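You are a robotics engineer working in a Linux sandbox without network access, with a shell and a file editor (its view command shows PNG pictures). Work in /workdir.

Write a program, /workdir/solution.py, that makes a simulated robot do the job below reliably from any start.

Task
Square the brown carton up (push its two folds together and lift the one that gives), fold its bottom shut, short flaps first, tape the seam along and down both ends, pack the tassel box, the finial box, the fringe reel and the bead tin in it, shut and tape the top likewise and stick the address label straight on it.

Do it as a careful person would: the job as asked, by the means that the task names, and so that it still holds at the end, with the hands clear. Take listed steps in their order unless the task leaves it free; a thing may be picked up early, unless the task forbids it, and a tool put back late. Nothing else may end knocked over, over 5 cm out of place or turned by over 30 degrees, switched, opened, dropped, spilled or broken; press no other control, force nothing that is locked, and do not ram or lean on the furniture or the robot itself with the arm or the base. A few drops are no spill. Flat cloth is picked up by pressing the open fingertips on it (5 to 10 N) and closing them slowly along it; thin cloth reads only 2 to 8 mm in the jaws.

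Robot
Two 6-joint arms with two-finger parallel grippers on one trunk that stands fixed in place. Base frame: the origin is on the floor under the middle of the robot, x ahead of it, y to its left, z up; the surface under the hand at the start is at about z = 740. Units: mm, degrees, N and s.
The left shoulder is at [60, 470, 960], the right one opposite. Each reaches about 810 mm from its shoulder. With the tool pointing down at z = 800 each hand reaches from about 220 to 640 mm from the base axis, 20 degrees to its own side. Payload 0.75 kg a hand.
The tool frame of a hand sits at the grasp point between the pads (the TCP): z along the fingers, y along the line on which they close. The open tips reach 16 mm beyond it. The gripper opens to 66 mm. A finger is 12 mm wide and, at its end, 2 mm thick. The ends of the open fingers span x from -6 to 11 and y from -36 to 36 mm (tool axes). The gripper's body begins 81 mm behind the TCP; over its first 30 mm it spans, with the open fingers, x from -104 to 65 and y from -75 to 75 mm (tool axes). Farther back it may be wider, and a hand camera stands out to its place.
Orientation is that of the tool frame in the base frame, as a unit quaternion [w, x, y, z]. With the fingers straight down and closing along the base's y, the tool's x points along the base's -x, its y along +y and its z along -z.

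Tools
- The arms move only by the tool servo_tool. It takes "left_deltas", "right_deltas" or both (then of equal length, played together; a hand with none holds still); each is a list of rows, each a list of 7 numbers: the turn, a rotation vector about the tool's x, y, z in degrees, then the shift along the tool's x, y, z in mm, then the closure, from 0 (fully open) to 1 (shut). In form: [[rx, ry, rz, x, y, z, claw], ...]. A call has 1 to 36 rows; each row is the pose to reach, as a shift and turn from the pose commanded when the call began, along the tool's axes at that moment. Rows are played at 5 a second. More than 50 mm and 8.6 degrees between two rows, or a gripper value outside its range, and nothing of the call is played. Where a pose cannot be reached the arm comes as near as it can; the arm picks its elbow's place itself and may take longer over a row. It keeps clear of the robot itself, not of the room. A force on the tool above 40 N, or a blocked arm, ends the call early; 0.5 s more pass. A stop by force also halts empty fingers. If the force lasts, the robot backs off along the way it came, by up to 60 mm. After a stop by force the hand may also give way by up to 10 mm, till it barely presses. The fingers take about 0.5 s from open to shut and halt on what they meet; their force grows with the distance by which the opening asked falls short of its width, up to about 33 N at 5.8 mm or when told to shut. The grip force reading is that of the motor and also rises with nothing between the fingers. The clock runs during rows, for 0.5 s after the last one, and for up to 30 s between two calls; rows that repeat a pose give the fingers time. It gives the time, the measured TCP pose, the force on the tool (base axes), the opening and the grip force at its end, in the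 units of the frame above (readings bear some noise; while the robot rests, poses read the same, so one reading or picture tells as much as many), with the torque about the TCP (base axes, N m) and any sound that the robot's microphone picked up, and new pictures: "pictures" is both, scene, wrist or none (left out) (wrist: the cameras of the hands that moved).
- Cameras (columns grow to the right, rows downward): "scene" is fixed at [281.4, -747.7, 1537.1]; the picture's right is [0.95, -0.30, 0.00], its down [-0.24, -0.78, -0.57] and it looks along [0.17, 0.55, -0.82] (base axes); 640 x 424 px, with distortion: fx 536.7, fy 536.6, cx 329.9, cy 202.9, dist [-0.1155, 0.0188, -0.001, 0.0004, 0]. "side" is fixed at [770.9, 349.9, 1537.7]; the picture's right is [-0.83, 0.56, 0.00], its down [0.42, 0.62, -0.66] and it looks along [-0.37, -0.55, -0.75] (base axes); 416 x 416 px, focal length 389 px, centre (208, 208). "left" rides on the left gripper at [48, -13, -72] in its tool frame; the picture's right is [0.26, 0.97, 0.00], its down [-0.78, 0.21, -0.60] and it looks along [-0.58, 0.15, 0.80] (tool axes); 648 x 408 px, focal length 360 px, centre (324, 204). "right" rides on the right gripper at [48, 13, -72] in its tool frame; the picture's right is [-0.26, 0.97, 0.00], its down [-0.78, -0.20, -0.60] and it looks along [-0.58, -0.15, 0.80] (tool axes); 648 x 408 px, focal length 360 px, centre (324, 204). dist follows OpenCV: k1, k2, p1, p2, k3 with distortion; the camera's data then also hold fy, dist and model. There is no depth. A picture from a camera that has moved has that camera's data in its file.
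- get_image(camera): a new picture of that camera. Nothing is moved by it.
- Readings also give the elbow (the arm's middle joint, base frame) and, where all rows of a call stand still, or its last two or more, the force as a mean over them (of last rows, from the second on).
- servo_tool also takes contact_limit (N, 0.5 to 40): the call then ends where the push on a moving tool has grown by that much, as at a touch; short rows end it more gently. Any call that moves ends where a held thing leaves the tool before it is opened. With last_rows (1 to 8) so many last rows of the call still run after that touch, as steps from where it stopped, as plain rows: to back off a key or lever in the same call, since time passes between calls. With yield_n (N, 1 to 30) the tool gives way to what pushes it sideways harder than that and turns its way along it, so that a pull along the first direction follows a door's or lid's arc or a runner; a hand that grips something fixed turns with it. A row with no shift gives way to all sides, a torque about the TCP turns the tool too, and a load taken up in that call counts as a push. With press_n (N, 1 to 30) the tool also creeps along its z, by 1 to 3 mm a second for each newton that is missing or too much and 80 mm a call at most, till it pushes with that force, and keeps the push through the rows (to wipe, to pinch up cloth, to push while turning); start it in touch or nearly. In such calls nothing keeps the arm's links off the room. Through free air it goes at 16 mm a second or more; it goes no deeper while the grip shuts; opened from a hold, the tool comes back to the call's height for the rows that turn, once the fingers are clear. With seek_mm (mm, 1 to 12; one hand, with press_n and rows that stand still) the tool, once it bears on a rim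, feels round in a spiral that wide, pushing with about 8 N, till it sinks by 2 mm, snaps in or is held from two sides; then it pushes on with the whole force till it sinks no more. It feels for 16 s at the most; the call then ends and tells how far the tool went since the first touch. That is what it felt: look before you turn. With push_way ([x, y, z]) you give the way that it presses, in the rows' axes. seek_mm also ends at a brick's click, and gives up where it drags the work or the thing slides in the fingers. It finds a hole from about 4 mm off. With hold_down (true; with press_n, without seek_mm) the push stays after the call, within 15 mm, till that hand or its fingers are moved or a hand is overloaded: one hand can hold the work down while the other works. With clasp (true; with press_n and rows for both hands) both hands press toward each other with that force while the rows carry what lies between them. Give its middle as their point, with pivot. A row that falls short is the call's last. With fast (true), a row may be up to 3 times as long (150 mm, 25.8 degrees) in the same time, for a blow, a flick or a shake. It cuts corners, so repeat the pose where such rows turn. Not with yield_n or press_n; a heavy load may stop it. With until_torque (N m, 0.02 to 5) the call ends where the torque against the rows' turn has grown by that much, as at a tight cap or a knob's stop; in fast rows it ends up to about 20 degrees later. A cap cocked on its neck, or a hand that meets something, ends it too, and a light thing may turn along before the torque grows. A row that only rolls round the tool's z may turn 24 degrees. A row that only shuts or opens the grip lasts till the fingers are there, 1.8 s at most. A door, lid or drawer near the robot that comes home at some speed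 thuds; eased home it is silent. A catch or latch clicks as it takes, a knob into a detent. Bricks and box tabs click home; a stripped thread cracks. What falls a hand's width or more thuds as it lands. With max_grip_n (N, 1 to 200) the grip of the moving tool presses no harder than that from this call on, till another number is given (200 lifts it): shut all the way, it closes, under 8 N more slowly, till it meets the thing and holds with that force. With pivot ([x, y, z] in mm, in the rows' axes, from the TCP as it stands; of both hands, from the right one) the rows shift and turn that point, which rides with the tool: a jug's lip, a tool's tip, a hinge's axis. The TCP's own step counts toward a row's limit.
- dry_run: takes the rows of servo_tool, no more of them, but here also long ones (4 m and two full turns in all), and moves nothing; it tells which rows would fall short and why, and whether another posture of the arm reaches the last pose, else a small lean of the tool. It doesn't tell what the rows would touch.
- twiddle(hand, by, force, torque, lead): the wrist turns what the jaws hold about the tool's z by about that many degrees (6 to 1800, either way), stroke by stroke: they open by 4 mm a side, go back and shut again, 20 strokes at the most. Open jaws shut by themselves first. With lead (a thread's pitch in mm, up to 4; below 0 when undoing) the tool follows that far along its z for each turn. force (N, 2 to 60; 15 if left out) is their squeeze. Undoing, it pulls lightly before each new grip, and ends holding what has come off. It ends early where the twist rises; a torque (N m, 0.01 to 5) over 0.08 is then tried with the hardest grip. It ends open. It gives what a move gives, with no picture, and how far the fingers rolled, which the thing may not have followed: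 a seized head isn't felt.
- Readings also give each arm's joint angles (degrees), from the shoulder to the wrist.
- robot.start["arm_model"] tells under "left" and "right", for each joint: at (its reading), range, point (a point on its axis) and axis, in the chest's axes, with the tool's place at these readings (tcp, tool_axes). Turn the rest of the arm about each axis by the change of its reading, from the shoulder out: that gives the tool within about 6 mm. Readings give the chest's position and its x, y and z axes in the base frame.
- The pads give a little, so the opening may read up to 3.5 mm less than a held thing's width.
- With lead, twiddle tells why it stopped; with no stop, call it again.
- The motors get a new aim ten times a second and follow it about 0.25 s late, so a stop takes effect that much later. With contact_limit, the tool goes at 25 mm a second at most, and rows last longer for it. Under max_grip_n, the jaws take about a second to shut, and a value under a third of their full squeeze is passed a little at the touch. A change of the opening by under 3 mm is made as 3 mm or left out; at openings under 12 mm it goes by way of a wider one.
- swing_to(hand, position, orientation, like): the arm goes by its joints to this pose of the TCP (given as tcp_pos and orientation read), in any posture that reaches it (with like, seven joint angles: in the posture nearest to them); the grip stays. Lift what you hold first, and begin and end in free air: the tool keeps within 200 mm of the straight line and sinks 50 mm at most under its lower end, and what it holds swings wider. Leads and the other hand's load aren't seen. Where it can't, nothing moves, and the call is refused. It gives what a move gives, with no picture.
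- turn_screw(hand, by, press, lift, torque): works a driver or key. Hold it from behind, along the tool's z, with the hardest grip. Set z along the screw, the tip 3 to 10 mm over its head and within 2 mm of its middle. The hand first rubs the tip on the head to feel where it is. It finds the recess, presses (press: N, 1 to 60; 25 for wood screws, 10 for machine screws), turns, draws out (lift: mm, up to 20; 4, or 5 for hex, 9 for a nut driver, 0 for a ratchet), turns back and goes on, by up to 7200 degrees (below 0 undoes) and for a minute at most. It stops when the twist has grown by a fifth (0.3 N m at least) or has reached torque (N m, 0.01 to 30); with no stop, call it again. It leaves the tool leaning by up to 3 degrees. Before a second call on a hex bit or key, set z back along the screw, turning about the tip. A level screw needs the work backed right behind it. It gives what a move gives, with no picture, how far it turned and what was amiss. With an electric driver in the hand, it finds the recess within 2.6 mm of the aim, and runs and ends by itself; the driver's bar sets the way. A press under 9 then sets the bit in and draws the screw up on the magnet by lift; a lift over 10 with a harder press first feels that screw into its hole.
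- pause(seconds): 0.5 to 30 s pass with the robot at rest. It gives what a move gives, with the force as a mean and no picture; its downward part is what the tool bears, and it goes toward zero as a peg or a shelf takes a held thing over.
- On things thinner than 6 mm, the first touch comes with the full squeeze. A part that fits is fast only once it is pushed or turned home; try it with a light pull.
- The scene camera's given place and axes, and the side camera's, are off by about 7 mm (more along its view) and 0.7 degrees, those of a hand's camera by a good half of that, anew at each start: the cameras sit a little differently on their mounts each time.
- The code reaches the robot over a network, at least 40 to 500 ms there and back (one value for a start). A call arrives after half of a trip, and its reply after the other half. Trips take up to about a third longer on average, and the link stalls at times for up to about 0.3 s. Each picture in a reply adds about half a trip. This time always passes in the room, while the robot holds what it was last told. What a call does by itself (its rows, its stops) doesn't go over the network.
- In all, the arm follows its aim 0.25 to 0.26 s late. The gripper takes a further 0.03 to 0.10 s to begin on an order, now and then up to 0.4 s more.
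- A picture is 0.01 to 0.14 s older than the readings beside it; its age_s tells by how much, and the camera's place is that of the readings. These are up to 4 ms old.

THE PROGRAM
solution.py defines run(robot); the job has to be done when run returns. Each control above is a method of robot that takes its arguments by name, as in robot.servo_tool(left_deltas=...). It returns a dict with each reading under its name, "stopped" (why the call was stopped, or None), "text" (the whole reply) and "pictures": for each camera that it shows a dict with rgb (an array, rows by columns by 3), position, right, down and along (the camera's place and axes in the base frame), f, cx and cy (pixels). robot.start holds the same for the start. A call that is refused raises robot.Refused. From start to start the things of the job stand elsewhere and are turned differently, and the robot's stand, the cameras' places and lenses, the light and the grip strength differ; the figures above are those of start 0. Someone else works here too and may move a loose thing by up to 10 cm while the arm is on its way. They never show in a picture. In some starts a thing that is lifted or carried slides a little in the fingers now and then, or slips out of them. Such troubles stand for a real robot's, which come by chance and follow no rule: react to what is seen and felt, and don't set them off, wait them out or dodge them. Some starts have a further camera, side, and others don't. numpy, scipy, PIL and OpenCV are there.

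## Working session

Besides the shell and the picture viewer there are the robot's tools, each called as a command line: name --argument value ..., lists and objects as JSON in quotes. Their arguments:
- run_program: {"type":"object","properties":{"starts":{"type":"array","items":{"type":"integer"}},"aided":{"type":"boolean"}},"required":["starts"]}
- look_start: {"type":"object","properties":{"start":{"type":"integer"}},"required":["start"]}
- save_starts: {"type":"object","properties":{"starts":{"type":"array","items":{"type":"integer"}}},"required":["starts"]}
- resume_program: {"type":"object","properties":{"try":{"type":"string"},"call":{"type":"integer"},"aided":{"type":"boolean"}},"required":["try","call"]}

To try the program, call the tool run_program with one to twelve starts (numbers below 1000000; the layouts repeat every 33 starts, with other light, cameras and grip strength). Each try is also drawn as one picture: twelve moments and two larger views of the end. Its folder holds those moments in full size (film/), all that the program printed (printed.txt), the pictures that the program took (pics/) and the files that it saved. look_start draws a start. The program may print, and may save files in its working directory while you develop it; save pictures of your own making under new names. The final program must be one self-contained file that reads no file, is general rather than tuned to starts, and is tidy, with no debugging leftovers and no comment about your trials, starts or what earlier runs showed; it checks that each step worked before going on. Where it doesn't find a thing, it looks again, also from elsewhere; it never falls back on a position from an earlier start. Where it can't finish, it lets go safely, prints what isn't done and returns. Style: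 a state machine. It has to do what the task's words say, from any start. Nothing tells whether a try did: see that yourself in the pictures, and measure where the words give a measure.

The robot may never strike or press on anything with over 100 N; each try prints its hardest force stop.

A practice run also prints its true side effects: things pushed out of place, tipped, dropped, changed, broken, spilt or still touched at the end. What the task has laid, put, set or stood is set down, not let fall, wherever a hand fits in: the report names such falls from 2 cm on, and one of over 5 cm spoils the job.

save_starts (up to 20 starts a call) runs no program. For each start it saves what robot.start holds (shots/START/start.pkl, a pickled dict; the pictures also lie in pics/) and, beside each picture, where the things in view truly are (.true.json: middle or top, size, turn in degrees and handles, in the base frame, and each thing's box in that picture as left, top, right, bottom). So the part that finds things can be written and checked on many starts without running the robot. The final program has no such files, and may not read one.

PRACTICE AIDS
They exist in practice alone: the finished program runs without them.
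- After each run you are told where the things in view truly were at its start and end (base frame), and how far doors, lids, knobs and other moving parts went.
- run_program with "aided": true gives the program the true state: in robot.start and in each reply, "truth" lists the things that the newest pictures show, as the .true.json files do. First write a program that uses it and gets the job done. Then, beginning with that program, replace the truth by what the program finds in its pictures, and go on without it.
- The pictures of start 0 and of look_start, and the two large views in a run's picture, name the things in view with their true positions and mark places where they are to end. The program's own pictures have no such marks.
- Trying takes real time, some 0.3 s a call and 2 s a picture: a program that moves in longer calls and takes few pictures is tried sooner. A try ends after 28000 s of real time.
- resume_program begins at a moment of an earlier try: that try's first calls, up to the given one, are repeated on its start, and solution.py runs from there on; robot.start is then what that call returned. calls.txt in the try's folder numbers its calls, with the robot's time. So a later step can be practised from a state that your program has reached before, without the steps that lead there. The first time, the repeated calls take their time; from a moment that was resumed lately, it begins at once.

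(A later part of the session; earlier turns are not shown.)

```bash
cd /workdir; cat src/10_geometry.py src/20_arms.py
```

```text
import re
from collections import Counter
from itertools import product

import cv2
import numpy as np
from numpy.lib.stride_tricks import sliding_window_view
from scipy.ndimage import map_coordinates
from scipy.optimize import least_squares
from scipy.spatial.transform import Rotation

# ---------------------------------------------------------------- geometry

TABLE = 740.0
HANDS = ("left", "right")
UP = np.array([0.0, 0.0, 1.0])


def vec(*values):
    return np.array(values, float)


def unit(v):
    return np.asarray(v, float) / np.linalg.norm(v)


def wrap(angle, period=360.0):
    return (angle + period / 2) % period - period / 2


def cos_sin(angle):
    return np.cos(np.radians(angle)), np.sin(np.radians(angle))


def heading(angle):
    return vec(*cos_sin(angle), 0)


def azimuth(v):
    return np.degrees(np.arctan2(v[1], v[0]))


def rot_x(angle):
    c, s = cos_sin(angle)
    return np.array([[1, 0, 0], [0, c, -s], [0, s, c]])


def rot_y(angle):
    c, s = cos_sin(angle)
    return np.array([[c, 0, s], [0, 1, 0], [-s, 0, c]])


def rot_z(angle):
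    c, s = cos_sin(angle)
    return np.array([[c, -s, 0], [s, c, 0], [0, 0, 1]])


def turn(rotvec):
    return cv2.Rodrigues(np.radians(np.asarray(rotvec, float)))[0]


def rotvec_of(matrix):
    return np.degrees(Rotation.from_matrix(matrix).as_rotvec())


def from_quaternion(q):
    return Rotation.from_quat([q[1], q[2], q[3], q[0]]).as_matrix()


def to_quaternion(matrix):
    x, y, z, w = Rotation.from_matrix(matrix).as_quat()
    return [float(w), float(x), float(y), float(z)]


def axes_zy(z, y):
    """Axes with the given z, and y as near to the given one as it can be."""
    z = unit(z)
    y = unit(np.asarray(y, float) - z * np.dot(y, z))
    return np.column_stack([np.cross(y, z), y, z])


def aim(towards, lean, roll=0.0):
    """Tool axes: fingers down, leaning towards an azimuth, then rolled."""
    return rot_z(towards) @ rot_y(180 - lean) @ rot_z(roll)


class Pose:
    """A place and axes; poses chain with @ and map points by being called."""

    def __init__(self, p, R=None):
        self.p = np.array(p, float)
        self.R = np.eye(3) if R is None else R

    def __matmul__(self, other):
        return Pose(self.p + self.R @ other.p, self.R @ other.R)

    def __call__(self, points):
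        return np.asarray(points, float) @ self.R.T + self.p

    def inverse(self):
        return Pose(-self.R.T @ self.p, self.R.T)

    def shifted(self, by):
        return Pose(self.p + by, self.R)

    def blend(self, other, t, about=(0, 0, 0)):
        """Part of the way to another pose; the point `about` goes straight."""
        axes = self.R @ turn(t * rotvec_of(self.R.T @ other.R))
        return Pose((1 - t) * self(about) + t * other(about) - axes @ about, axes)

    def apart(self, other):
        return np.linalg.norm(other.p - self.p), np.linalg.norm(rotvec_of(self.R.T @ other.R))

    @property
    def yaw(self):
        return azimuth(self.R[:, 0])


def block(middle, size):
    return vec(*middle) + np.array(list(product((-0.5, 0.5), repeat=3))) * size


def drum(middle, size):
    return vec(*middle) + np.array([(*cos_sin(a), z) for a in range(0, 360, 15) for z in (-1, 1)]) * size / 2


class Solid:
    """Blocks along a pose's axes, one round each of the parts (sets of points in that pose's frame)."""

    def __init__(self, pose, *parts):
        low, high = np.array([(part.min(0), part.max(0)) for part in parts]).swapaxes(0, 1)
        self.pose, self.middles, self.halves = pose, (high + low) / 2, (high - low) / 2

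    def distance(self, points):
        """How far points lie outside; below 0 inside."""
        over = np.abs(((points - self.pose.p) @ self.pose.R)[:, None] - self.middles) - self.halves
        return (np.linalg.norm(np.maximum(over, 0), axis=2) + np.minimum(over.max(2), 0)).min(1)


class Trouble(Exception):
    """A step did not work."""


class GiveUp(Exception):
    """A step has not worked after several tries."""
# ---------------------------------------------------------------- arms

UPPER_ARM = vec(60, 0, 300)
FOREARM = 300.0
HAND_LENGTH = 199.7
TIP = 16.0
OPENING = 66.0
JOINT_LOW = vec(-175, -104, 11.3, -175, -105, -175)
JOINT_HIGH = vec(175, 70, 178, 175, 126, 175)
STRAIGHT = 10.0  # degrees of wrist bend, under which its two rolls cannot be told apart
GIVE = vec(0.3, 0.162, 0.165, 0.9, 0.62, 2.6)  # degrees that a joint yields to one N m
DRAG = vec(0.22, 0.55, 0.40, 0.11, 0.07, 0.27)  # degrees that it trails by its friction
HAND_BALLS = np.array([(0, 0, -180, 42), (0, 0, -140, 42), (-45, 0, -108, 36), (-78, 0, -108, 36), (44, 0, -84, 34),
                       *((0, y, -96, 26) for y in (-58, -20, 20, 58))])  # x, y, z, radius
FINGER_BALLS = np.array([(0, 1, 10, 7), (0, 4, -10, 10), (0, 7, -35, 15), (0, 10, -62, 19)])
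MARGIN = 30.0  # kept from everything on the way through free air


class Way:
    """A waypoint of one hand; what is left out stays, except the push, which ends."""

    def __init__(self, pose=None, gap=None, push=(0, 0, 0)):
        self.pose, self.gap, self.push = pose, gap, vec(*push)


def tip_at(point, axes):
    """The TCP pose that has the fingertips at a point."""
    return Pose(vec(*point) - TIP * axes[:, 2], axes)


class Arm:
    """One arm: its kinematics, the errors of its readings and what it was last told."""

    def __init__(self, name):
        self.name = name
        self.side = 1 if name == "right" else -1
        self.shoulder = vec(60, -470 * self.side, 960)
        self.errors = np.zeros(15)  # joint zeros, base shift, camera shift, camera turn
        self.read = self.sent = self.goal = None
        self.gap = self.gap_goal = OPENING
        self.force = np.zeros(3)
        self.push = np.zeros(3)
        self.trail = np.zeros(6)
        self.empty()

    def empty(self):
        self.load = (0.0, np.zeros(3))  # weight in N and its place in the tool's axes
        self.point = vec(0, 0, TIP)  # where the hand, or what it holds, pushes
        self.carried = np.zeros((0, 4))  # balls round what it holds

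    def chain(self, q):
        """Joint axes, points on them and the TCP pose of the ideal arm."""
        s = self.side
        base = rot_z(s * q[0])
        elbow = self.shoulder + base @ rot_y(q[1]) @ UPPER_ARM
        fore = base @ rot_y(q[1] + q[2])
        wrist = elbow + FOREARM * fore[:, 2]
        rolled = fore @ rot_z(s * q[3])
        tool = rolled @ rot_y(q[4]) @ rot_z(s * q[5])
        axes = np.array([s * UP, base[:, 1], base[:, 1], s * fore[:, 2], rolled[:, 1], s * tool[:, 2]])
        points = np.array([self.shoulder, self.shoulder, elbow, wrist, wrist, wrist])
        return axes, points, Pose(wrist + HAND_LENGTH * tool[:, 2], tool)

    def forward(self, q):
        return self.chain(q)[2]

    def inverse(self, pose, near=None):
        """Joint angles of the ideal arm; beyond its reach, those of the stretched arm."""
        s = self.side
        w = pose.p - HAND_LENGTH * pose.R[:, 2] - self.shoulder
        upper = np.linalg.norm(UPPER_ARM)
        kink = np.degrees(np.arctan2(UPPER_ARM[0], UPPER_ARM[2]))
        c = (w @ w - upper ** 2 - FOREARM ** 2) / (2 * upper * FOREARM)
        bend = np.arccos(np.clip(c, -1, 1))
        lift = np.arctan2(np.hypot(w[0], w[1]), w[2])
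        lift -= np.arctan2(FOREARM * np.sin(bend), upper + FOREARM * np.cos(bend))
        yaw, q2, q3 = azimuth(w), np.degrees(lift) - kink, np.degrees(bend) + kink
        m = (rot_z(yaw) @ rot_y(q2 + q3)).T @ pose.R
        q4, q6 = azimuth(m[:, 2]), azimuth((-m[2, 0], m[2, 1]))
        q5 = np.degrees(np.arccos(np.clip(m[2, 2], -1, 1)))
        both = [vec(s * yaw, q2, q3, s * q4, q5, s * q6),
                vec(s * yaw, q2, q3, s * wrap(q4 + 180), -q5, s * wrap(q6 + 180))]
        if near is None:
            return min(both, key=lambda q: abs(q[3]))
        for q in both:
            q[[3, 5]] = near[[3, 5]] + wrap(q[[3, 5]] - near[[3, 5]])
        return min(both, key=lambda q: np.abs(q - near).sum())

    def true_pose(self, q, errors=None):
        errors = self.errors if errors is None else errors
        return self.forward(q + errors[:6]).shifted(errors[6:9])

    def joints_for(self, pose, near=None):
        """The joint readings at which the tool truly has this pose."""
        zeros = self.errors[:6]
        return self.inverse(pose.shifted(-self.errors[6:9]), None if near is None else near + zeros) - zeros

    def room(self, q):
        """Degrees left to the nearest joint limit; not over 0 if the arm is stretched out."""
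        return min((q + self.errors[:6] - JOINT_LOW).min(), (q - JOINT_LOW).min(), (JOINT_HIGH - q).min())

    def postures(self, poses):
        """For each way of holding the wrist, the joint angles along a path of poses."""
        plain = self.joints_for(poses[0])
        flipped = plain * vec(1, 1, 1, 1, -1, 1) + vec(0, 0, 0, 180, 0, 180)
        flipped[[3, 5]] = wrap(flipped[[3, 5]])
        tracks = []
        for q in (plain, flipped):
            track = []
            for pose in poses:
                q = self.joints_for(pose, q)
                track.append(q)
            tracks.append(np.array(track))
        return tracks

    def track_room(self, track):
        """Degrees left to the limits along a track; a wrist that rolls fast counts as a limit."""
        jerk = np.abs(np.diff(track[:, 3], prepend=track[0, 3])).max()
        return min(min(self.room(q) for q in track), 100 - jerk)

    def best_track(self, poses):
        """The roomier posture; of two with room enough, the nearer."""
        return max(self.postures(poses), key=lambda t: min(self.track_room(t), 20) - np.abs(t[0] - self.goal).max() / 100)

    def hover(self, q, height):
        """Joint angles that have the fingertips higher up, with the wrist held as it is."""
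        def miss(bends):
            tip = self.true_pose(np.r_[q[0], bends, q[3:]])((0, 0, TIP)) - target
            return [tip[2], tip @ heading(self.side * q[0]) / 2, (bends[1] - q[2]) / 10]

        if height <= 0:
            return q
        target = self.true_pose(q)((0, 0, TIP)) + height * UP
        return np.r_[q[0], least_squares(miss, q[1:3], bounds=((-100, min(25, q[2] - 1)), (90, 180))).x, q[3:]]

    def balls(self, q):
        """Middles and radii of balls that cover the forearm, the hand and what it holds."""
        _, points, tool = self.chain(q + self.errors[:6])
        finger = FINGER_BALLS + vec(0, self.gap_goal / 2, 0, 0)
        hand = np.vstack([HAND_BALLS, finger, finger * vec(1, -1, 1, 1), self.carried])
        middles = np.vstack([np.linspace(points[2], points[3], 7), tool(hand[:, :3])]) + self.errors[6:9]
        return middles, np.r_[np.full(7, 38), hand[:, 3]]

    @property
    def pose(self):
        return self.true_pose(self.read)

    @property
    def aimed(self):
        return self.true_pose(self.goal)

    def command_for(self, q, trail, push):
        """The pose to ask for, so that the soft joints come to q and press with the push."""
        axes, points, tool = self.chain(q)
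        shoulder, elbow, wrist = points[1:4]
        loads = [(1, -7.85 * UP, shoulder + 0.65 * (elbow - shoulder)),
                 (2, -3.14 * UP, elbow + 0.35 * (wrist - elbow)),
                 (3, -3.92 * UP, elbow + 0.85 * (wrist - elbow)),
                 (4, -1.08 * UP, wrist + 45 * tool.R[:, 2]),
                 (5, -5.40 * UP, wrist + tool.R @ vec(-12, 0, 105)),
                 (5, -self.load[0] * UP, tool(self.load[1])),
                 (5, -push, tool(self.point))]
        torque = np.zeros(6)
        for last, force, place in loads:
            torque[:last + 1] += np.sum(np.cross(place - points, force) * axes, axis=1)[:last + 1] / 1000
        return self.forward(q - GIVE * torque + DRAG * trail)


class Robot:
    """Moves the hands along true poses in the base frame."""

    def __init__(self, link):
        self.link = link
        self.arms = {name: Arm(name) for name in HANDS}
        self.left, self.right = self.arms["left"], self.arms["right"]
        self.heard = []
        self.things = {"table": Solid(Pose(TABLE * UP), block((500, 0, -100), (4000, 4000, 200))),
                       "platform": Solid(Pose(TABLE * UP), block((0, 0, 43), (372, 1400, 100))),
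                       "leaflet": Solid(Pose((610, -230, TABLE), rot_y(38)), block((100, 0, 150), (200, 500, 300)))}
        self.note(link.start)
        for arm in self.arms.values():
            arm.goal = arm.read

    def other(self, arm):
        return self.right if arm is self.left else self.left

    def note(self, reply):
        for name, arm in self.arms.items():
            if name + "_tcp_pos" in reply:
                pose = Pose(reply[name + "_tcp_pos"], from_quaternion(reply[name + "_orientation"]))
                joints = np.delete(vec(*reply[name + "_joint angles"]), 2)
                arm.read, arm.read_pose = joints, pose
                arm.gap, arm.force = reply[name + "_finger_gap"], vec(*reply[name + "_ft_force"])
        self.heard += re.findall(r"\w+", " ".join(re.findall(r"heard: (.*)", reply["text"])))
        return reply

    def swing(self, arm, q):
        """Goes by the joints through free air; also settles what the commanded pose is."""
        pose = arm.command_for(q, np.zeros(6), np.zeros(3))
        try:
            reply = self.link.swing_to(hand=arm.name, position=pose.p.tolist(), orientation=to_quaternion(pose.R),
                                       like=np.insert(q, 2, 0).tolist())
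        except self.link.Refused as why:
            raise Trouble(f"the {arm.name} arm cannot swing: {why}")
        self.note(reply)
        arm.sent, arm.goal, arm.trail, arm.push = pose, q, np.zeros(6), np.zeros(3)
        if reply["stopped"]:
            self.halted()
            raise Trouble(reply["stopped"])

    def halted(self):
        """A stop leaves both hands commanded to where they are."""
        for arm in self.arms.values():
            arm.sent, arm.goal, arm.push = arm.read_pose, arm.read, np.zeros(3)

    def plan(self, legs, speed, spin):
        """Rows of (joints, gap, push) for each hand that the legs name."""
        arms = [arm for arm in self.arms.values() if any(arm.name in leg for leg in legs)]
        now = {arm.name: (arm.goal, arm.gap_goal, arm.push) for arm in arms}
        rows = []
        for leg in legs:
            count, ends = leg.get("rows", 1), {}
            for arm in arms:
                q, gap, push = now[arm.name]
                way = leg.get(arm.name, Way(push=push))
                start = arm.true_pose(q)
                target = start if way.pose is None else way.pose
                by_joints = not isinstance(target, Pose)
                if by_joints:
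                    track = [arm.true_pose(q + t * (target - q)) for t in np.linspace(0, 1, 9)]
                    shift, angle = 8 * np.max([a.apart(b) for a, b in zip(track, track[1:])], axis=0)
                else:
                    shift, angle = start.apart(target)
                count = max(count, 5 * shift / leg.get("speed", speed), 5 * angle / leg.get("spin", spin))
                ends[arm.name] = (start, target, by_joints, gap if way.gap is None else way.gap, way.push)
            count = int(np.ceil(count - 1e-6))
            begin = dict(now)
            for t in np.arange(1, count + 1) / count:
                for arm in arms:
                    start, target, by_joints, gap, push = ends[arm.name]
                    q0, gap0, push0 = begin[arm.name]
                    if by_joints:
                        q = q0 + t * (target - q0)
                    else:
                        q = arm.joints_for(start.blend(target, t, arm.point), now[arm.name][0])
                    if (q < JOINT_LOW - 4).any() or (q > JOINT_HIGH + 2).any():
                        raise Trouble(f"the {arm.name} arm cannot reach {np.round(arm.true_pose(q).p)}")
                    now[arm.name] = (q, gap0 + t * (gap - gap0), push0 + t * (push - push0))
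                rows.append(dict(now))
        return arms, rows

    def commands(self, arms, rows):
        """The poses and gaps to ask for, in steps that one row of the servo can take."""
        steps, before = [], {arm.name: (arm.sent, arm.gap_goal) for arm in arms}
        for row in rows:
            after = {}
            for arm in arms:
                q, gap, push = row[arm.name]
                arm.trail = np.clip(arm.trail + (q - arm.goal) / (0.5 * DRAG), -1, 1)
                arm.goal, arm.gap_goal, arm.push = q, gap, push
                after[arm.name] = (arm.command_for(q, arm.trail, push), gap)
            shift, angle = np.max([before[name][0].apart(after[name][0]) for name in after], axis=0)
            count = int(max(shift / 48, angle / 8.3)) + 1
            steps += [{name: (before[name][0].blend(pose, (i + 1) / count), gap) for name, (pose, gap) in after.items()}
                      for i in range(count)]
            before = after
        return steps

    def move(self, *legs, speed=200.0, spin=37.0, may_stop=False, **options):
        """Plays legs of the form {hand: Way}; a Way holds a pose or joint angles."""
        arms, rows = self.plan(legs, speed, spin)
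        steps = self.commands(arms, rows)
        for first in range(0, len(steps), 36):
            deltas = {}
            for arm in arms:
                origin = arm.sent.inverse()
                deltas[arm.name + "_deltas"] = lines = []
                for arm.sent, gap in (step[arm.name] for step in steps[first:first + 36]):
                    delta = origin @ arm.sent
                    lines.append([*rotvec_of(delta.R).tolist(), *delta.p.tolist(),
                                  float(np.clip(1 - gap / OPENING, 0, 1))])
            reply = self.note(self.link.servo_tool(**deltas, **options))
            if reply["stopped"]:
                self.halted()
                for arm in arms:
                    arm.gap_goal = OPENING * (1 - deltas[arm.name + "_deltas"][-1][-1])
                if not may_stop:
                    raise Trouble(reply["stopped"])
                break
        return reply

    def clearance(self, arm, q, other_q=None, leave_out=()):
        """The least gap from an arm to the things in the room and to the other arm, if its joints are given."""
        middles, radii = arm.balls(q)
        gaps = [solid.distance(middles) for name, solid in self.things.items() if name not in leave_out]
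        if other_q is not None:
            theirs, their_radii = self.other(arm).balls(other_q)
            gaps.append((np.linalg.norm(middles[:, None] - theirs, axis=2) - their_radii).min(1))
        return (np.min(gaps, axis=0) - radii).min()

    def shortfall(self, routes):
        """By how much routes that are played together come too near to anything, except about their ends."""
        tracks = {name: np.vstack([np.linspace(a, b, 8 + 24 * (i == 2)) for i, (a, b) in enumerate(zip(route, route[1:]))])
                  for name, route in routes.items()}
        worst = 0.0
        for name, track in tracks.items():
            arm, other = self.arms[name], HANDS[name == "left"]
            others = tracks.get(other, [self.arms[other].goal] * len(track))
            gaps = vec(*(self.clearance(arm, q, other_q) for q, other_q in zip(track, others)))
            places = np.array([arm.forward(q).p for q in track])
            needed = [np.interp(np.linalg.norm(places - places[end], axis=1), (130, 230), (min(gaps[end] - 5, MARGIN), MARGIN))
                      for end in (0, -1)]
            worst = max(worst, (np.minimum(*needed) - gaps).max())
        return worst

    def route(self, arm, end):
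        """Joint angles on a way up, across and down that is no higher than need be."""
        routes = []
        for level in (TABLE, 830, 900, 980, 1060, 1140, 1220):
            rise, fall = (level - arm.true_pose(q)((0, 0, TIP))[2] for q in (arm.goal, end))
            route = [arm.goal, arm.hover(arm.goal, rise / 2), arm.hover(arm.goal, rise),
                     arm.hover(end, fall), arm.hover(end, fall / 2), end]
            routes.append((self.shortfall({arm.name: route}), route))
            if routes[-1][0] == 0:
                break
        return min(routes, key=lambda pair: pair[0])[1]

    def travel(self, **paths):
        """Takes each hand through free air to the start of its path, in a posture that suits the whole path."""
        ways = {name: [way if isinstance(way, Way) else Way(way) for way in path] for name, path in paths.items()}
        self.reach({name: Way(self.arms[name].best_track([way.pose for way in path])[0], path[0].gap)
                    for name, path in ways.items()})

    def reach(self, leg):
        """Goes to joint angles; the servo cannot pass a straight wrist, so that bit is swung."""
        routes = {name: self.route(self.arms[name], way.pose) for name, way in leg.items()}
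        if len(routes) > 1 and self.shortfall(routes) > 5:
            for name in sorted(routes, key=lambda name: self.shortfall({name: routes[name]})):
                self.reach({name: leg[name]})
            return
        if self.shortfall(routes) > MARGIN - 5:
            raise Trouble(f"no free way for the {' and '.join(routes)} hand")
        legs = [{name: Way(route[i], leg[name].gap if i > 2 else None) for name, route in routes.items()
                 if i == 5 or (route[i] != route[i - 1]).any()} for i in range(1, 6)]
        before, beyond = {}, {}
        for name, (_, _, start, end, _, _) in routes.items():
            if start[4] * end[4] < 0 or min(abs(start[4]), abs(end[4])) < STRAIGHT - 1:
                span = end[4] - start[4] or 1e-3
                first, last = np.clip(sorted((bend - start[4]) / span for bend in (-STRAIGHT, STRAIGHT)), 0, 1)
                beyond[name] = start + last * (end - start)
                before[name] = Way(start + first * (end - start), leg[name].gap)
        if beyond:
            self.move(*filter(None, legs[:2]), {**legs[2], **before})
            for name, q in beyond.items():
                self.swing(self.arms[name], q)
            legs = legs[2:]
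        self.move(*filter(None, legs))

    def go(self, arm, *ways, **options):
        return self.move(*({arm.name: way if isinstance(way, Way) else Way(way)} for way in ways), **options)

    def set_gap(self, arm, gap, rows=3, **options):
        return self.move({arm.name: Way(gap=gap, push=arm.push)}, {"rows": rows}, **options)
```

```bash
cd /workdir; cat src/30_seeing.py src/35_things.py src/38_survey.py src/39_scene.py
```

```text
# ---------------------------------------------------------------- seeing
# A thing is a set of convex parts. It is first spotted by its colour; then its outline is fitted to the pictures.

FINGERS_IN_VIEW = (((0, 78), (212, 78), (240, 115), (232, 155), (105, 408), (0, 408)),
                   ((408, 185), (425, 146), (458, 143), (648, 232), (648, 408), (428, 408)))  # open; left camera
TINTS = {"table": ((110, 205), (0.06, 0.52), 0.08), "tan": ((17, 47), (0.2, 0.6), 0.25),
         "purple": ((235, 320), (0.12, 1), 0.12), "yellow": ((45, 75), (0.15, 1), 0.2),
         "red": ((335, 14), (0.25, 1), 0.2)}  # hue, saturation, least value
ERROR_SPREAD = vec(1.5, 0.6, 0.6, 3, 1.2, 1.5, 5, 5, 3, 3, 3, 3, 0.3, 0.3, 0.3)
CELL = 2.5  # of the map of the table
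MAP = np.stack(np.meshgrid(np.arange(130, 830, CELL), np.arange(-880, 520, CELL), 0.0), -1)[:, :, 0]


def covered(size, parts, margin=0):
    """The mask that convex sets of pixels cover."""
    mask = np.zeros(size, np.uint8)
    for pixels in parts:
        cv2.fillConvexPoly(mask, cv2.convexHull(np.round(np.clip(pixels, -9e3, 9e3) * 8).astype(np.int32)), 1, shift=3)
    return cv2.dilate(mask, np.ones((2 * margin + 1,) * 2, np.uint8)) > 0


def sample(image, pixels, order=0, outside=0):
    return map_coordinates(image, [pixels[..., 1], pixels[..., 0]], order=order, cval=outside)


class Shot:
    """A picture of a hand's camera."""

    def __init__(self, arm, picture, other_balls):
        self.arm, self.joints = arm, arm.read
        axes = np.column_stack([picture[name] for name in ("right", "down", "along")])
        self.mount = arm.forward(arm.read).inverse() @ Pose(picture["position"], axes)
        self.focal, self.centre = picture["f"], vec(picture["cx"], picture["cy"]) - 0.5
        self.rgb = cv2.GaussianBlur(np.float32(picture["rgb"]) / 255, (0, 0), 0.7)
        self.hsv = cv2.cvtColor(self.rgb, cv2.COLOR_RGB2HSV)
        self.size = self.rgb.shape[:2]
        fingers = covered(self.size, [vec(*corners) for corners in FINGERS_IN_VIEW])[:, ::-arm.side]
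        self.free = ~fingers & ~self.cover([block(middle, [1.8 * radius] * 3) for middle, radius in zip(*other_balls)], 6)

    def camera(self):
        errors = self.arm.errors
        return self.arm.true_pose(self.joints) @ Pose(self.mount.p + errors[9:12], turn(errors[12:]) @ self.mount.R)

    def depth(self, points):
        return self.camera().inverse()(points)[..., 2]

    def project(self, points, camera=None):
        local = (camera or self.camera()).inverse()(points)
        return self.focal * local[..., :2] / np.maximum(local[..., 2:], 20) + self.centre

    def cover(self, parts, margin=0):
        camera = self.camera()
        ahead = [part for part in parts if camera.inverse()(part)[:, 2].max() > 30]
        return covered(self.size, [self.project(part, camera) for part in ahead], margin)

    def tinted(self, tint):
        hue, saturation, value = np.moveaxis(self.hsv, 2, 0)
        if tint == "white":
            table = np.median(np.append(value[self.tinted("table")], 0.6))
            return (value > 0.45 + 0.55 * table) & (saturation < 0.25)
        if tint == "not white":
            return ~self.tinted("white")
        if tint == "pale":  # glare bleaches yellow
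            return self.tinted("white") | self.tinted("yellow")
        (low, high), (weakest, strongest), darkest = TINTS[tint]
        return ((hue - low) % 360 <= (high - low) % 360) & (saturation >= weakest) & (saturation <= strongest) & (value >= darkest)

    def beside(self, things):
        """Where the picture is free of the robot and of these things."""
        return self.free & ~self.cover([part for thing in things for part in thing.parts()], 3)


class Look:
    """How a kind of thing shows.

    Its shape gives convex parts for x, y, yaw and `more` values, each a usual value and its spread; the last `loose`
    parts are too rough to be fitted. It is spotted by marks of a tint on a ground, at one of its yaws.
    """

    def __init__(self, shape, marks, tint, yaws, more=(), ground="table", loose=0):
        self.shape, self.marks, self.tint, self.yaws = shape, marks, tint, yaws
        self.more, self.ground, self.loose = np.reshape(more, (-1, 2)), ground, loose


class Thing:
    """A thing of some look at some place."""

    def __init__(self, look, x, y, yaw):
        self.look = look
        self.guess = vec(x, y, yaw, *look.more[:, 0])
        self.spread = vec(100, 100, 30 if len(look.yaws) > 1 else 0.01, *look.more[:, 1])
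        self.values = self.guess.copy()

    def parts(self):
        return self.look.shape(*self.values)

    @property
    def place(self):
        return on_table(*self.values[:3])


def on_table(x, y, yaw):
    return Pose((x, y, TABLE), rot_z(yaw))


def rigid(*parts):
    """The shape of a thing whose parts are given round the middle of its foot."""
    return lambda x, y, yaw: [on_table(x, y, yaw)(part) for part in parts]


def tint_maps(shots, height, tints, others):
    """For the cells of the map at a height: whether any picture shows them, and the share in which they have each tint."""
    counts, *votes = np.zeros((1 + len(tints), *MAP.shape[:2]), np.float32)
    for shot in shots:
        pixels = shot.project(MAP + height * UP)
        seen = sample(shot.beside(others), pixels) & (shot.depth(MAP + height * UP) > 30)
        counts += seen
        for tint, vote in zip(tints, votes):
            vote += seen & sample(shot.tinted(tint), pixels)
    return [np.minimum(counts, 1), *(vote / np.maximum(counts, 1) for vote in votes)]


def spot(shots, look, others=(), count=3):
    """The things of a look where its marks fit the pictures best, each with a score of up to 1."""
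    def mean(image, mask):
        return cv2.filter2D(image, -1, mask / mask.sum(), borderType=cv2.BORDER_CONSTANT)

    height = TABLE + np.mean([mark[:, 2].max() for mark in look.marks])
    seen, own, ground = tint_maps(shots, height, (look.tint, look.ground), others)
    half = int(max(np.linalg.norm(mark[:, :2], axis=1).max() for mark in look.marks) / CELL) + 9
    scores = []
    for yaw in look.yaws:
        outline = [(mark @ rot_z(yaw).T)[:, :2] / CELL + half for mark in look.marks]
        inside, near, far = (covered((2 * half + 1,) * 2, outline, margin) for margin in (0, 2, 7))
        scores.append(mean(own, inside) * mean(ground - own, far & ~near) / np.maximum(mean(seen, far & ~near), 0.5))
    best, found = np.max(scores, axis=0), []
    for _ in range(count):
        _, score, _, (column, row) = cv2.minMaxLoc(best)
        yaw = look.yaws[np.argmax([image[row, column] for image in scores])]
        found.append((score, Thing(look, *MAP[row, column, :2], yaw)))
        cv2.circle(best, (column, row), 14, 0, -1)
    return found


class Sighting:
    """Where a picture shows the outline of a thing, sought within a reach in pixels of where it should be."""

    def __init__(self, shot, thing, reach, others=()):
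        self.shot, self.thing = shot, thing
        parts = thing.parts()
        corners = np.vstack(parts)
        pixels, depths = shot.project(corners), shot.depth(corners)
        ends, shares, first = [np.zeros((0, 2), int)], [np.zeros(0)], 0
        for part in parts[:len(parts) - thing.look.loose]:
            hull = first + cv2.convexHull(np.float32(pixels[first:first + len(part)]), returnPoints=False).ravel()
            first += len(part)
            for a, b in zip(hull, np.roll(hull, -1)):
                length = np.linalg.norm(pixels[b] - pixels[a])
                if min(depths[[a, b]]) > 50 and length > 3:
                    count = max(int(length / 8), 1)
                    ends.append(np.tile((a, b), (count, 1)))
                    shares.append((np.arange(count) + 0.5) / count)
        self.ends, self.shares = np.vstack(ends), np.concatenate(shares)
        along = pixels[self.ends[:, 1]] - pixels[self.ends[:, 0]]
        self.normals = along[:, ::-1] * (1, -1) / np.linalg.norm(along, axis=1, keepdims=True)
        self.found = shot.project(self.points(corners))
        free, own = shot.beside(others), shot.cover(parts[:1] if thing.look.tint == "white" else parts)
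        self.keep(np.all([sample(free & ~own, self.found + step * self.normals) for step in (2.5, 5)], axis=0))
        self.sought = len(self.found)
        self.search(reach, free)

    def keep(self, which):
        self.ends, self.shares, self.normals, self.found = (
            field[which] for field in (self.ends, self.shares, self.normals, self.found))

    def search(self, reach, free):
        """Moves each point to the nearest step from the thing to its ground, and there to the colour between them."""
        shot = self.shot
        ground = shot.tinted("not white" if self.thing.look.tint == "white" else self.thing.look.ground)
        steps = np.arange(-reach - 3, reach + 4)
        lines = self.found[:, None] + (steps[:, None] + 0.5) * self.normals[:, None]
        outside, inside = (sliding_window_view(sample(mask & free, lines), 7, axis=1) for mask in (ground, ~ground))
        edges = inside[..., :3].all(2) & outside[..., 3:].all(2)
        nearest = np.argmin(np.abs(steps[3:-3]) + 1e3 * ~edges, axis=1)
        self.found = self.found + steps[3:-3][nearest, None] * self.normals
        self.keep(edges.any(1))
        fine = np.arange(-3, 3.1, 0.5)
        for _ in range(2):
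            lines = self.found[:, None] + fine[:, None] * self.normals[:, None]
            colours = np.stack([sample(shot.rgb[..., channel], lines, 1) for channel in range(3)], -1)
            step = colours[:, 0] - colours[:, -1]
            share = ((colours - colours[:, -1:]) * step[:, None]).sum(2) / ((step ** 2).sum(1, keepdims=True) + 1e-6)
            self.found = self.found + (np.clip(share, 0, 1).sum(1, keepdims=True) - len(fine) / 2) / 2 * self.normals

    def points(self, corners):
        shares = self.shares[:, None]
        return (1 - shares) * corners[self.ends[:, 0]] + shares * corners[self.ends[:, 1]]

    def misses(self, camera=None, corners=None):
        """By how many pixels the thing's outline lies outside what the picture shows."""
        points = self.points(np.vstack(self.thing.parts()) if corners is None else corners)
        return ((self.shot.project(points, camera) - self.found) * self.normals).sum(1)


def nudged(values, compute):
    """What is computed with each of the values made a hundredth greater in turn."""
    results = []
    for i in range(len(values)):
        values[i] += 0.01
        results.append(compute())
        values[i] -= 0.01
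    return results


def adjust(sightings, scale, arms=()):
    """Moves the things, and the errors of these arms, till the outlines fit; misses beyond the scale count little."""
    sightings = [sighting for sighting in sightings if len(sighting.found)]
    unknowns = {arm: (arm.errors, np.zeros(len(ERROR_SPREAD)), ERROR_SPREAD) for arm in arms}
    unknowns.update({s.thing: (s.thing.values, s.thing.guess, s.thing.spread) for s in sightings})
    if not sightings:
        return
    bounds = np.cumsum([0, *(len(values) for values, _, _ in unknowns.values())])
    columns = {owner: np.arange(low, high) for owner, low, high in zip(unknowns, bounds, bounds[1:])}
    for _ in range(3):
        values, guess, spread = (np.concatenate(field) for field in zip(*unknowns.values()))
        matrix, slope = np.diag(spread ** -2.0), (values - guess) / spread ** 2
        shapes = {thing: [np.vstack(parts) for parts in (thing.parts(), *nudged(thing.values, thing.parts))]
                  for thing in {s.thing for s in sightings}}
        cameras = {shot: [shot.camera(), *(nudged(shot.arm.errors, shot.camera) if shot.arm in arms else ())]
                   for shot in {s.shot for s in sightings}}
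        for s in sightings:
            (camera, *other_cameras), (corners, *other_corners) = cameras[s.shot], shapes[s.thing]
            misses = s.misses(camera, corners)
            changes = 100 * (np.array([*(s.misses(camera, other) for other in other_corners),
                                       *(s.misses(other, corners) for other in other_cameras)]) - misses)
            which = np.r_[columns[s.thing], columns.get(s.shot.arm, np.zeros(0, int))]
            weighted = changes / (1 + (misses / scale) ** 2) / max(scale, 1.5) ** 2
            matrix[np.ix_(which, which)] += weighted @ changes.T
            slope[which] += weighted @ misses
        step = np.linalg.solve(matrix, slope)
        for owner, (values, _, _) in unknowns.items():
            values -= step[columns[owner]]


def fit(shots, things, reaches=(24, 12, 6, 4), arms=(), others=()):
    """Fits things to pictures, coarse to fine; gives the last sightings."""
    for reach in reaches:
        sightings = [Sighting(shot, thing, reach, [other for other in (*things, *others) if other is not thing])
                     for shot in shots for thing in things]
        adjust(sightings, reach / 4, arms)
    return sightings


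def agreement(sightings):
    """The number of outline points that lie where the pictures show an edge, and their share."""
    near = sum(int((np.abs(sighting.misses()) < 2).sum()) for sighting in sightings)
    return near, near / max(sum(sighting.sought for sighting in sightings), 1)


def locate(shots, looks, others=(), expected=None):
    """The thing of one of these looks that the pictures show, or None; it is first sought where it is expected."""
    def worth(thing):
        near, share = agreement(fit(shots, [thing], (30, 15, 8, 4), others=others))
        return share * min(near / 20, 1)

    rated = []
    if expected is not None:
        for thing in (Thing(look, *expected) for look in looks):
            rated.append((worth(thing), thing))
            if rated[-1][0] > 0.8:
                break
    if not any(fitting > 0.6 for fitting, _ in rated):
        spotted = [(worth(thing), score, thing) for look in looks for score, thing in spot(shots, look, others) if score > 0.12]
        rated = [(fitting * score, thing) for fitting, score, thing in spotted if fitting > 0.55]
    return max(rated, key=lambda pair: pair[0], default=(0, None))[1]


def view(arm, eye, target, roll=0.0):
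    """The hand's pose that has its camera at the eye, with the target between and above the fingertips."""
    along, right = unit((-0.58, -0.15 * arm.side, 0.8)), unit((-0.26 * arm.side, 0.97, 0))
    mount = Pose((48, 13 * arm.side, -72), axes_zy(along, np.cross(along, right)))
    sight = vec(*target) - vec(*eye)
    outward = heading(azimuth(vec(*target) - arm.shoulder) + roll)
    return Pose(eye, axes_zy(sight, outward + UP)) @ Pose((0, 0, 0), rot_x(-10)) @ mount.inverse()
# ---------------------------------------------------------------- the things of the job
# The carton's frame: origin amid the walls, x to the left wall, y to the back wall, z to the top.
# Any other thing's frame: origin amid its foot, x along its length, z up.

LENGTH, WIDTH, CARD, FLAP, SLOT = 240.0, 170.0, 3.5, 85.0, 3.0  # inside measures; the card's thickness
LONG_HINGE, SHORT_HINGE = 51.0, 47.0  # from the walls' middle
STANDING = {"bottom": 876.0, "top": 792.5}  # the height of the walls' middle with that end up
FLAT = 2.0  # degrees between the walls of the flat carton
FLAT_LENGTH = LENGTH + WIDTH
GOODS = {"tassel box": (90, 48, 30), "finial box": (75, 45, 35), "fringe reel": (54, 54, 38), "bead tin": (54, 54, 34)}
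LABEL = (114.5, 76.5, 75.0)  # the third is its height on the feeder; its x runs from the free end onto the feeder


def carton_parts(carton, wall=90.0, top=(0, 0, 0, 0), bottom=(0, 0, 0, 0)):
    """Walls and flaps, going round from the front over the left; a flap's angle is 0 in line with its wall."""
    parts = []
    for i, way in enumerate((0, 180 - wall, 180, -wall)):
        length, depth, hinge = (WIDTH, LENGTH, SHORT_HINGE) if i % 2 else (LENGTH, WIDTH, LONG_HINGE)
        inward = heading((180 - wall, 180, -wall, 0)[i])
        side = carton @ Pose(-depth / 2 * inward, rot_z(way)) @ Pose((0, -CARD / 2, 0))
        parts.append(side(block((0, 0, 0), (length, CARD, 2 * hinge))))
        for sign, angle in ((1, top[i]), (-1, bottom[i])):
            flap = side @ Pose((0, 0, sign * hinge), rot_x(-sign * angle))
            parts.append(flap(block((0, 0, sign * FLAP / 2), (length - 2 * SLOT, CARD, FLAP))))
    return parts


def pose_of(stance):
    """A stance is x, y, z, yaw and the roll about the carton's length."""
    return Pose(stance[:3], rot_z(stance[3]) @ rot_x(stance[4]))


def lying_stance(x, y, yaw, wall):
    """That of the carton whose front wall lies on the table, with its middle at x, y."""
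    c, s = cos_sin(wall)
    return vec(*on_table(x, y, yaw)((-c * WIDTH / 2, 0, CARD + s * WIDTH / 2)), yaw, 90)


def lying_look(wall, spread):
    def shape(x, y, yaw, wall):
        return carton_parts(pose_of(lying_stance(x, y, yaw, wall)), wall)

    c, s = cos_sin(wall)
    marks = [block((-c * WIDTH / 2, 0, 5), (LENGTH + c * WIDTH, 268, 10 + s * WIDTH))]
    return Look(shape, marks, "tan", range(45, 136, 3), [(wall, spread)])


def standing_look(end, short, long):
    """The carton with that end up and its flaps there at about these angles."""
    def shape(x, y, yaw, wall, *flaps):
        return carton_parts(Pose((x, y, STANDING[end]), rot_z(yaw)), wall, flaps, [90 * (end == "top")] * 4)

    marks = [block((0, 0, STANDING[end] - TABLE), (LENGTH, WIDTH, 1))]
    return Look(shape, marks, "tan", range(70, 161, 6), [(90, 2), *[(long, 6), (short, 4)] * 2])


def good_look(name, tint):
    length, width, height = size = GOODS[name]
    part = (block if length > width else drum)((0, 0, height / 2), size)
    if tint == "white":
        part = drum((0, 0, height), (length - 2, width - 2, 0.1))
    return Look(rigid(part), [part], tint, range(0, 180, 10 if length > width else 180))


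GUN_HANDLE = np.vstack([block((-91.3, -17, 29), size) for size in ((122.5, 22, 26), (122.5, 16, 32))])
GUN_PARTS = (drum((35.5, 10.5, 29), (108, 108, 49)), GUN_HANDLE, drum((140.5, -49.5, 29), (23.5, 23.5, 52)),
             block((-10, -4, 2), (76, 62, 4)), block((102, -22, 27), (70, 56, 54)))
LABEL_SHEET = block((0, 0, 0), (*LABEL[:2], 0.1))
FEEDER_PARTS = (LABEL_SHEET + LABEL[2] * UP, block((26, 0, LABEL[2] / 2), (118, 120, LABEL[2] - 1)))
LOOKS = {"carton": lying_look(FLAT, 0.3),
         "label": Look(rigid(*FEEDER_PARTS), FEEDER_PARTS[:1], "white", range(-85, 91, 5), ground="not white", loose=1),
         "tape gun": Look(rigid(*GUN_PARTS), [drum((35.5, 10.5, 29), (72, 72, 50)), GUN_HANDLE], "red", range(-90, 91, 5), loose=2),
         "tassel box": good_look("tassel box", "purple"), "fringe reel": good_look("fringe reel", "tan"),
         "finial box": good_look("finial box", "pale"), "bead tin": good_look("bead tin", "white")}
# ---------------------------------------------------------------- looking round

SURVEY = (  # for the left and the right camera: its place, the spot on the table that it looks at, its roll
    (((280, 230, 1300), (390, 0), 120), ((450, -510, 1300), (430, -400), -120)),
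    (((280, 240, 1260), (370, 180), 90), ((330, -250, 1300), (510, -170), -120)),
    (((400, 20, 1010), (490, -110), 90), ((500, -380, 1180), (390, -110), -120)),
    (((490, 160, 1020), (410, -10), 120), ((390, -370, 1040), (490, -310), -150)),
    (((250, 320, 1000), (470, -100), -150), ((490, -200, 1010), (440, -120), 30)),
    (((350, 50, 1050), (450, 90), -120), ((270, -620, 1010), (400, -180), -120)),
    (((440, 340, 990), (450, -120), 150), ((250, -140, 990), (450, -230), 60)))
LOOKOUTS = {"left": ((330, 290), (540, 230), (340, 60), (540, 20), (400, -130)),
            "right": ((540, -640), (420, -520), (520, -330), (400, -130))}  # spots that are searched from above


def snap(robot, arm):
    other = robot.other(arm)
    return Shot(arm, robot.link.get_image(camera=arm.name)["pictures"][arm.name], other.balls(other.read))


def look_from(robot, **poses):
    robot.travel(**{name: [Way(pose, OPENING)] for name, pose in poses.items()})
    return [snap(robot, robot.arms[name]) for name in poses]


def stand_by(robot, arm):
    """Takes a hand out of the other one's way, unless it is high up on its own side."""
    _, y, z = arm.aimed.p
    if -arm.side * y < 280 or z < 950:
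        robot.travel(**{arm.name: [Way(tip_at((340, -380 * arm.side, 1000), aim(20 * arm.side, 15)), OPENING)]})


def look_round(robot):
    """Pictures from many postures, taken well over whatever stands on the table."""
    robot.things["unseen"] = Solid(Pose(TABLE * UP), block((500, 0, 40), (800, 1800, 90)))
    shots = []
    for pair in SURVEY:
        shots += look_from(robot, **{name: view(robot.arms[name], eye, (*target, TABLE), roll)
                                     for name, (eye, target, roll) in zip(HANDS, pair)})
    del robot.things["unseen"]
    return shots


def best_view(robot, arm, eye, target):
    """Of the hand's poses with the camera at the eye, the one that suits the arm."""
    def worth(pose):
        q = arm.best_track([pose])[0]
        return min(arm.room(q), q[4] - 10, robot.clearance(arm, q) / 2, 20) - np.abs(q - arm.goal).max() / 30

    return max((view(arm, eye, target, roll) for roll in range(-180, 180, 30)), key=worth)


def overview(robot, arm, spot, height=480):
    """The hand's pose for a look down on a spot (x, y) of the table."""
    target = vec(*spot[:2], TABLE)
    back = (arm.shoulder - target) * (1, 1, 0)
    return best_view(robot, arm, target + unit(back) * max(np.linalg.norm(back) - 430, 60) + height * UP, target)


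def carton_view(robot, arm, middle):
    """The hand's pose for a look at the carton from its own side."""
    return best_view(robot, arm, vec(middle[0] - 40, middle[1] - 360 * arm.side, middle[2] + 340), middle)


def calibrate(shots, arms):
    """Finds the errors of the arms' readings: those with which all pictures agree on where the things lie."""
    spotted = {name: spot(shots[:4], LOOKS[name], count=1)[0] for name in ("carton", "label", "tassel box", "fringe reel")}
    things = [thing for name, (score, thing) in spotted.items() if name == "carton" or score > 0.45]
    fit(shots[:4], things, (48, 32), arms)
    for count in range(4, len(shots) + 1, 2):
        fit(shots[:count], things, (24, 12), arms)
    if agreement(fit(shots, things[:1], (6,), arms, things))[1] < 0.6:
        raise Trouble("the pictures do not agree on a flat carton")
    seen = {"carton": things[0]}
    for name in [name for name in LOOKS if name not in seen]:
        thing = locate([shot for shot in shots if shot.camera().R[2, 2] < -0.75], [LOOKS[name]], list(seen.values()))
        if thing:
            seen[name] = thing
    fit(shots, list(seen.values()), (6, 4, 4), arms)
    return seen
class Scene:
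    """The things as they were last seen; the robot keeps clear of them."""

    def __init__(self, robot):
        self.robot, self.things = robot, {}

    def __getitem__(self, name):
        return self.things[name]

    def note(self, name, thing):
        self.things[name] = thing
        self.robot.things[name] = Solid(thing.place, *map(thing.place.inverse(), thing.parts()))

    def forget(self, name):
        self.things.pop(name, None)
        self.robot.things.pop(name, None)

    def others(self, name):
        return [thing for other, thing in self.things.items() if other != name]

    def see(self, name, shots, looks=None):
        """Seeks a thing in these pictures, first where it should be; tells whether it is there."""
        expected = self[name].values[:3] if name in self.things else None
        thing = locate(shots, looks or [LOOKS[name]], self.others(name), expected)
        if thing:
            self.note(name, thing)
        return thing is not None

    def search(self, name, looks=None):
        """Looks down on where a thing was last seen, then on one spot of the table after another."""
        hands = HANDS[::-1] if name == "tape gun" else HANDS
        spots = [(hand, spot) for hand in hands for spot in LOOKOUTS[hand]]
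        if name in self.things:
            spots.insert(0, (hands[0], self[name].values[:2]))
        for hand, spot in spots:
            arm = self.robot.arms[hand]
            if len(arm.carried) == 0 and self.see(name, look_from(self.robot, **{hand: overview(self.robot, arm, spot)}), looks):
                return
        raise Trouble(f"the {name} is nowhere to be seen")

    def approach(self, name, go_near):
        """Gives a thing's place once a last look shows it where `go_near`, which gives the hand it used, has gone."""
        for _ in range(5):
            before = self[name].place
            if not self.see(name, [snap(self.robot, go_near(before))]):
                self.search(name)
            elif before.apart(self[name].place)[0] < 10 and abs(wrap(before.yaw - self[name].place.yaw, 180)) < 10:
                return self[name].place
        raise Trouble(f"the {name} does not keep still")
```

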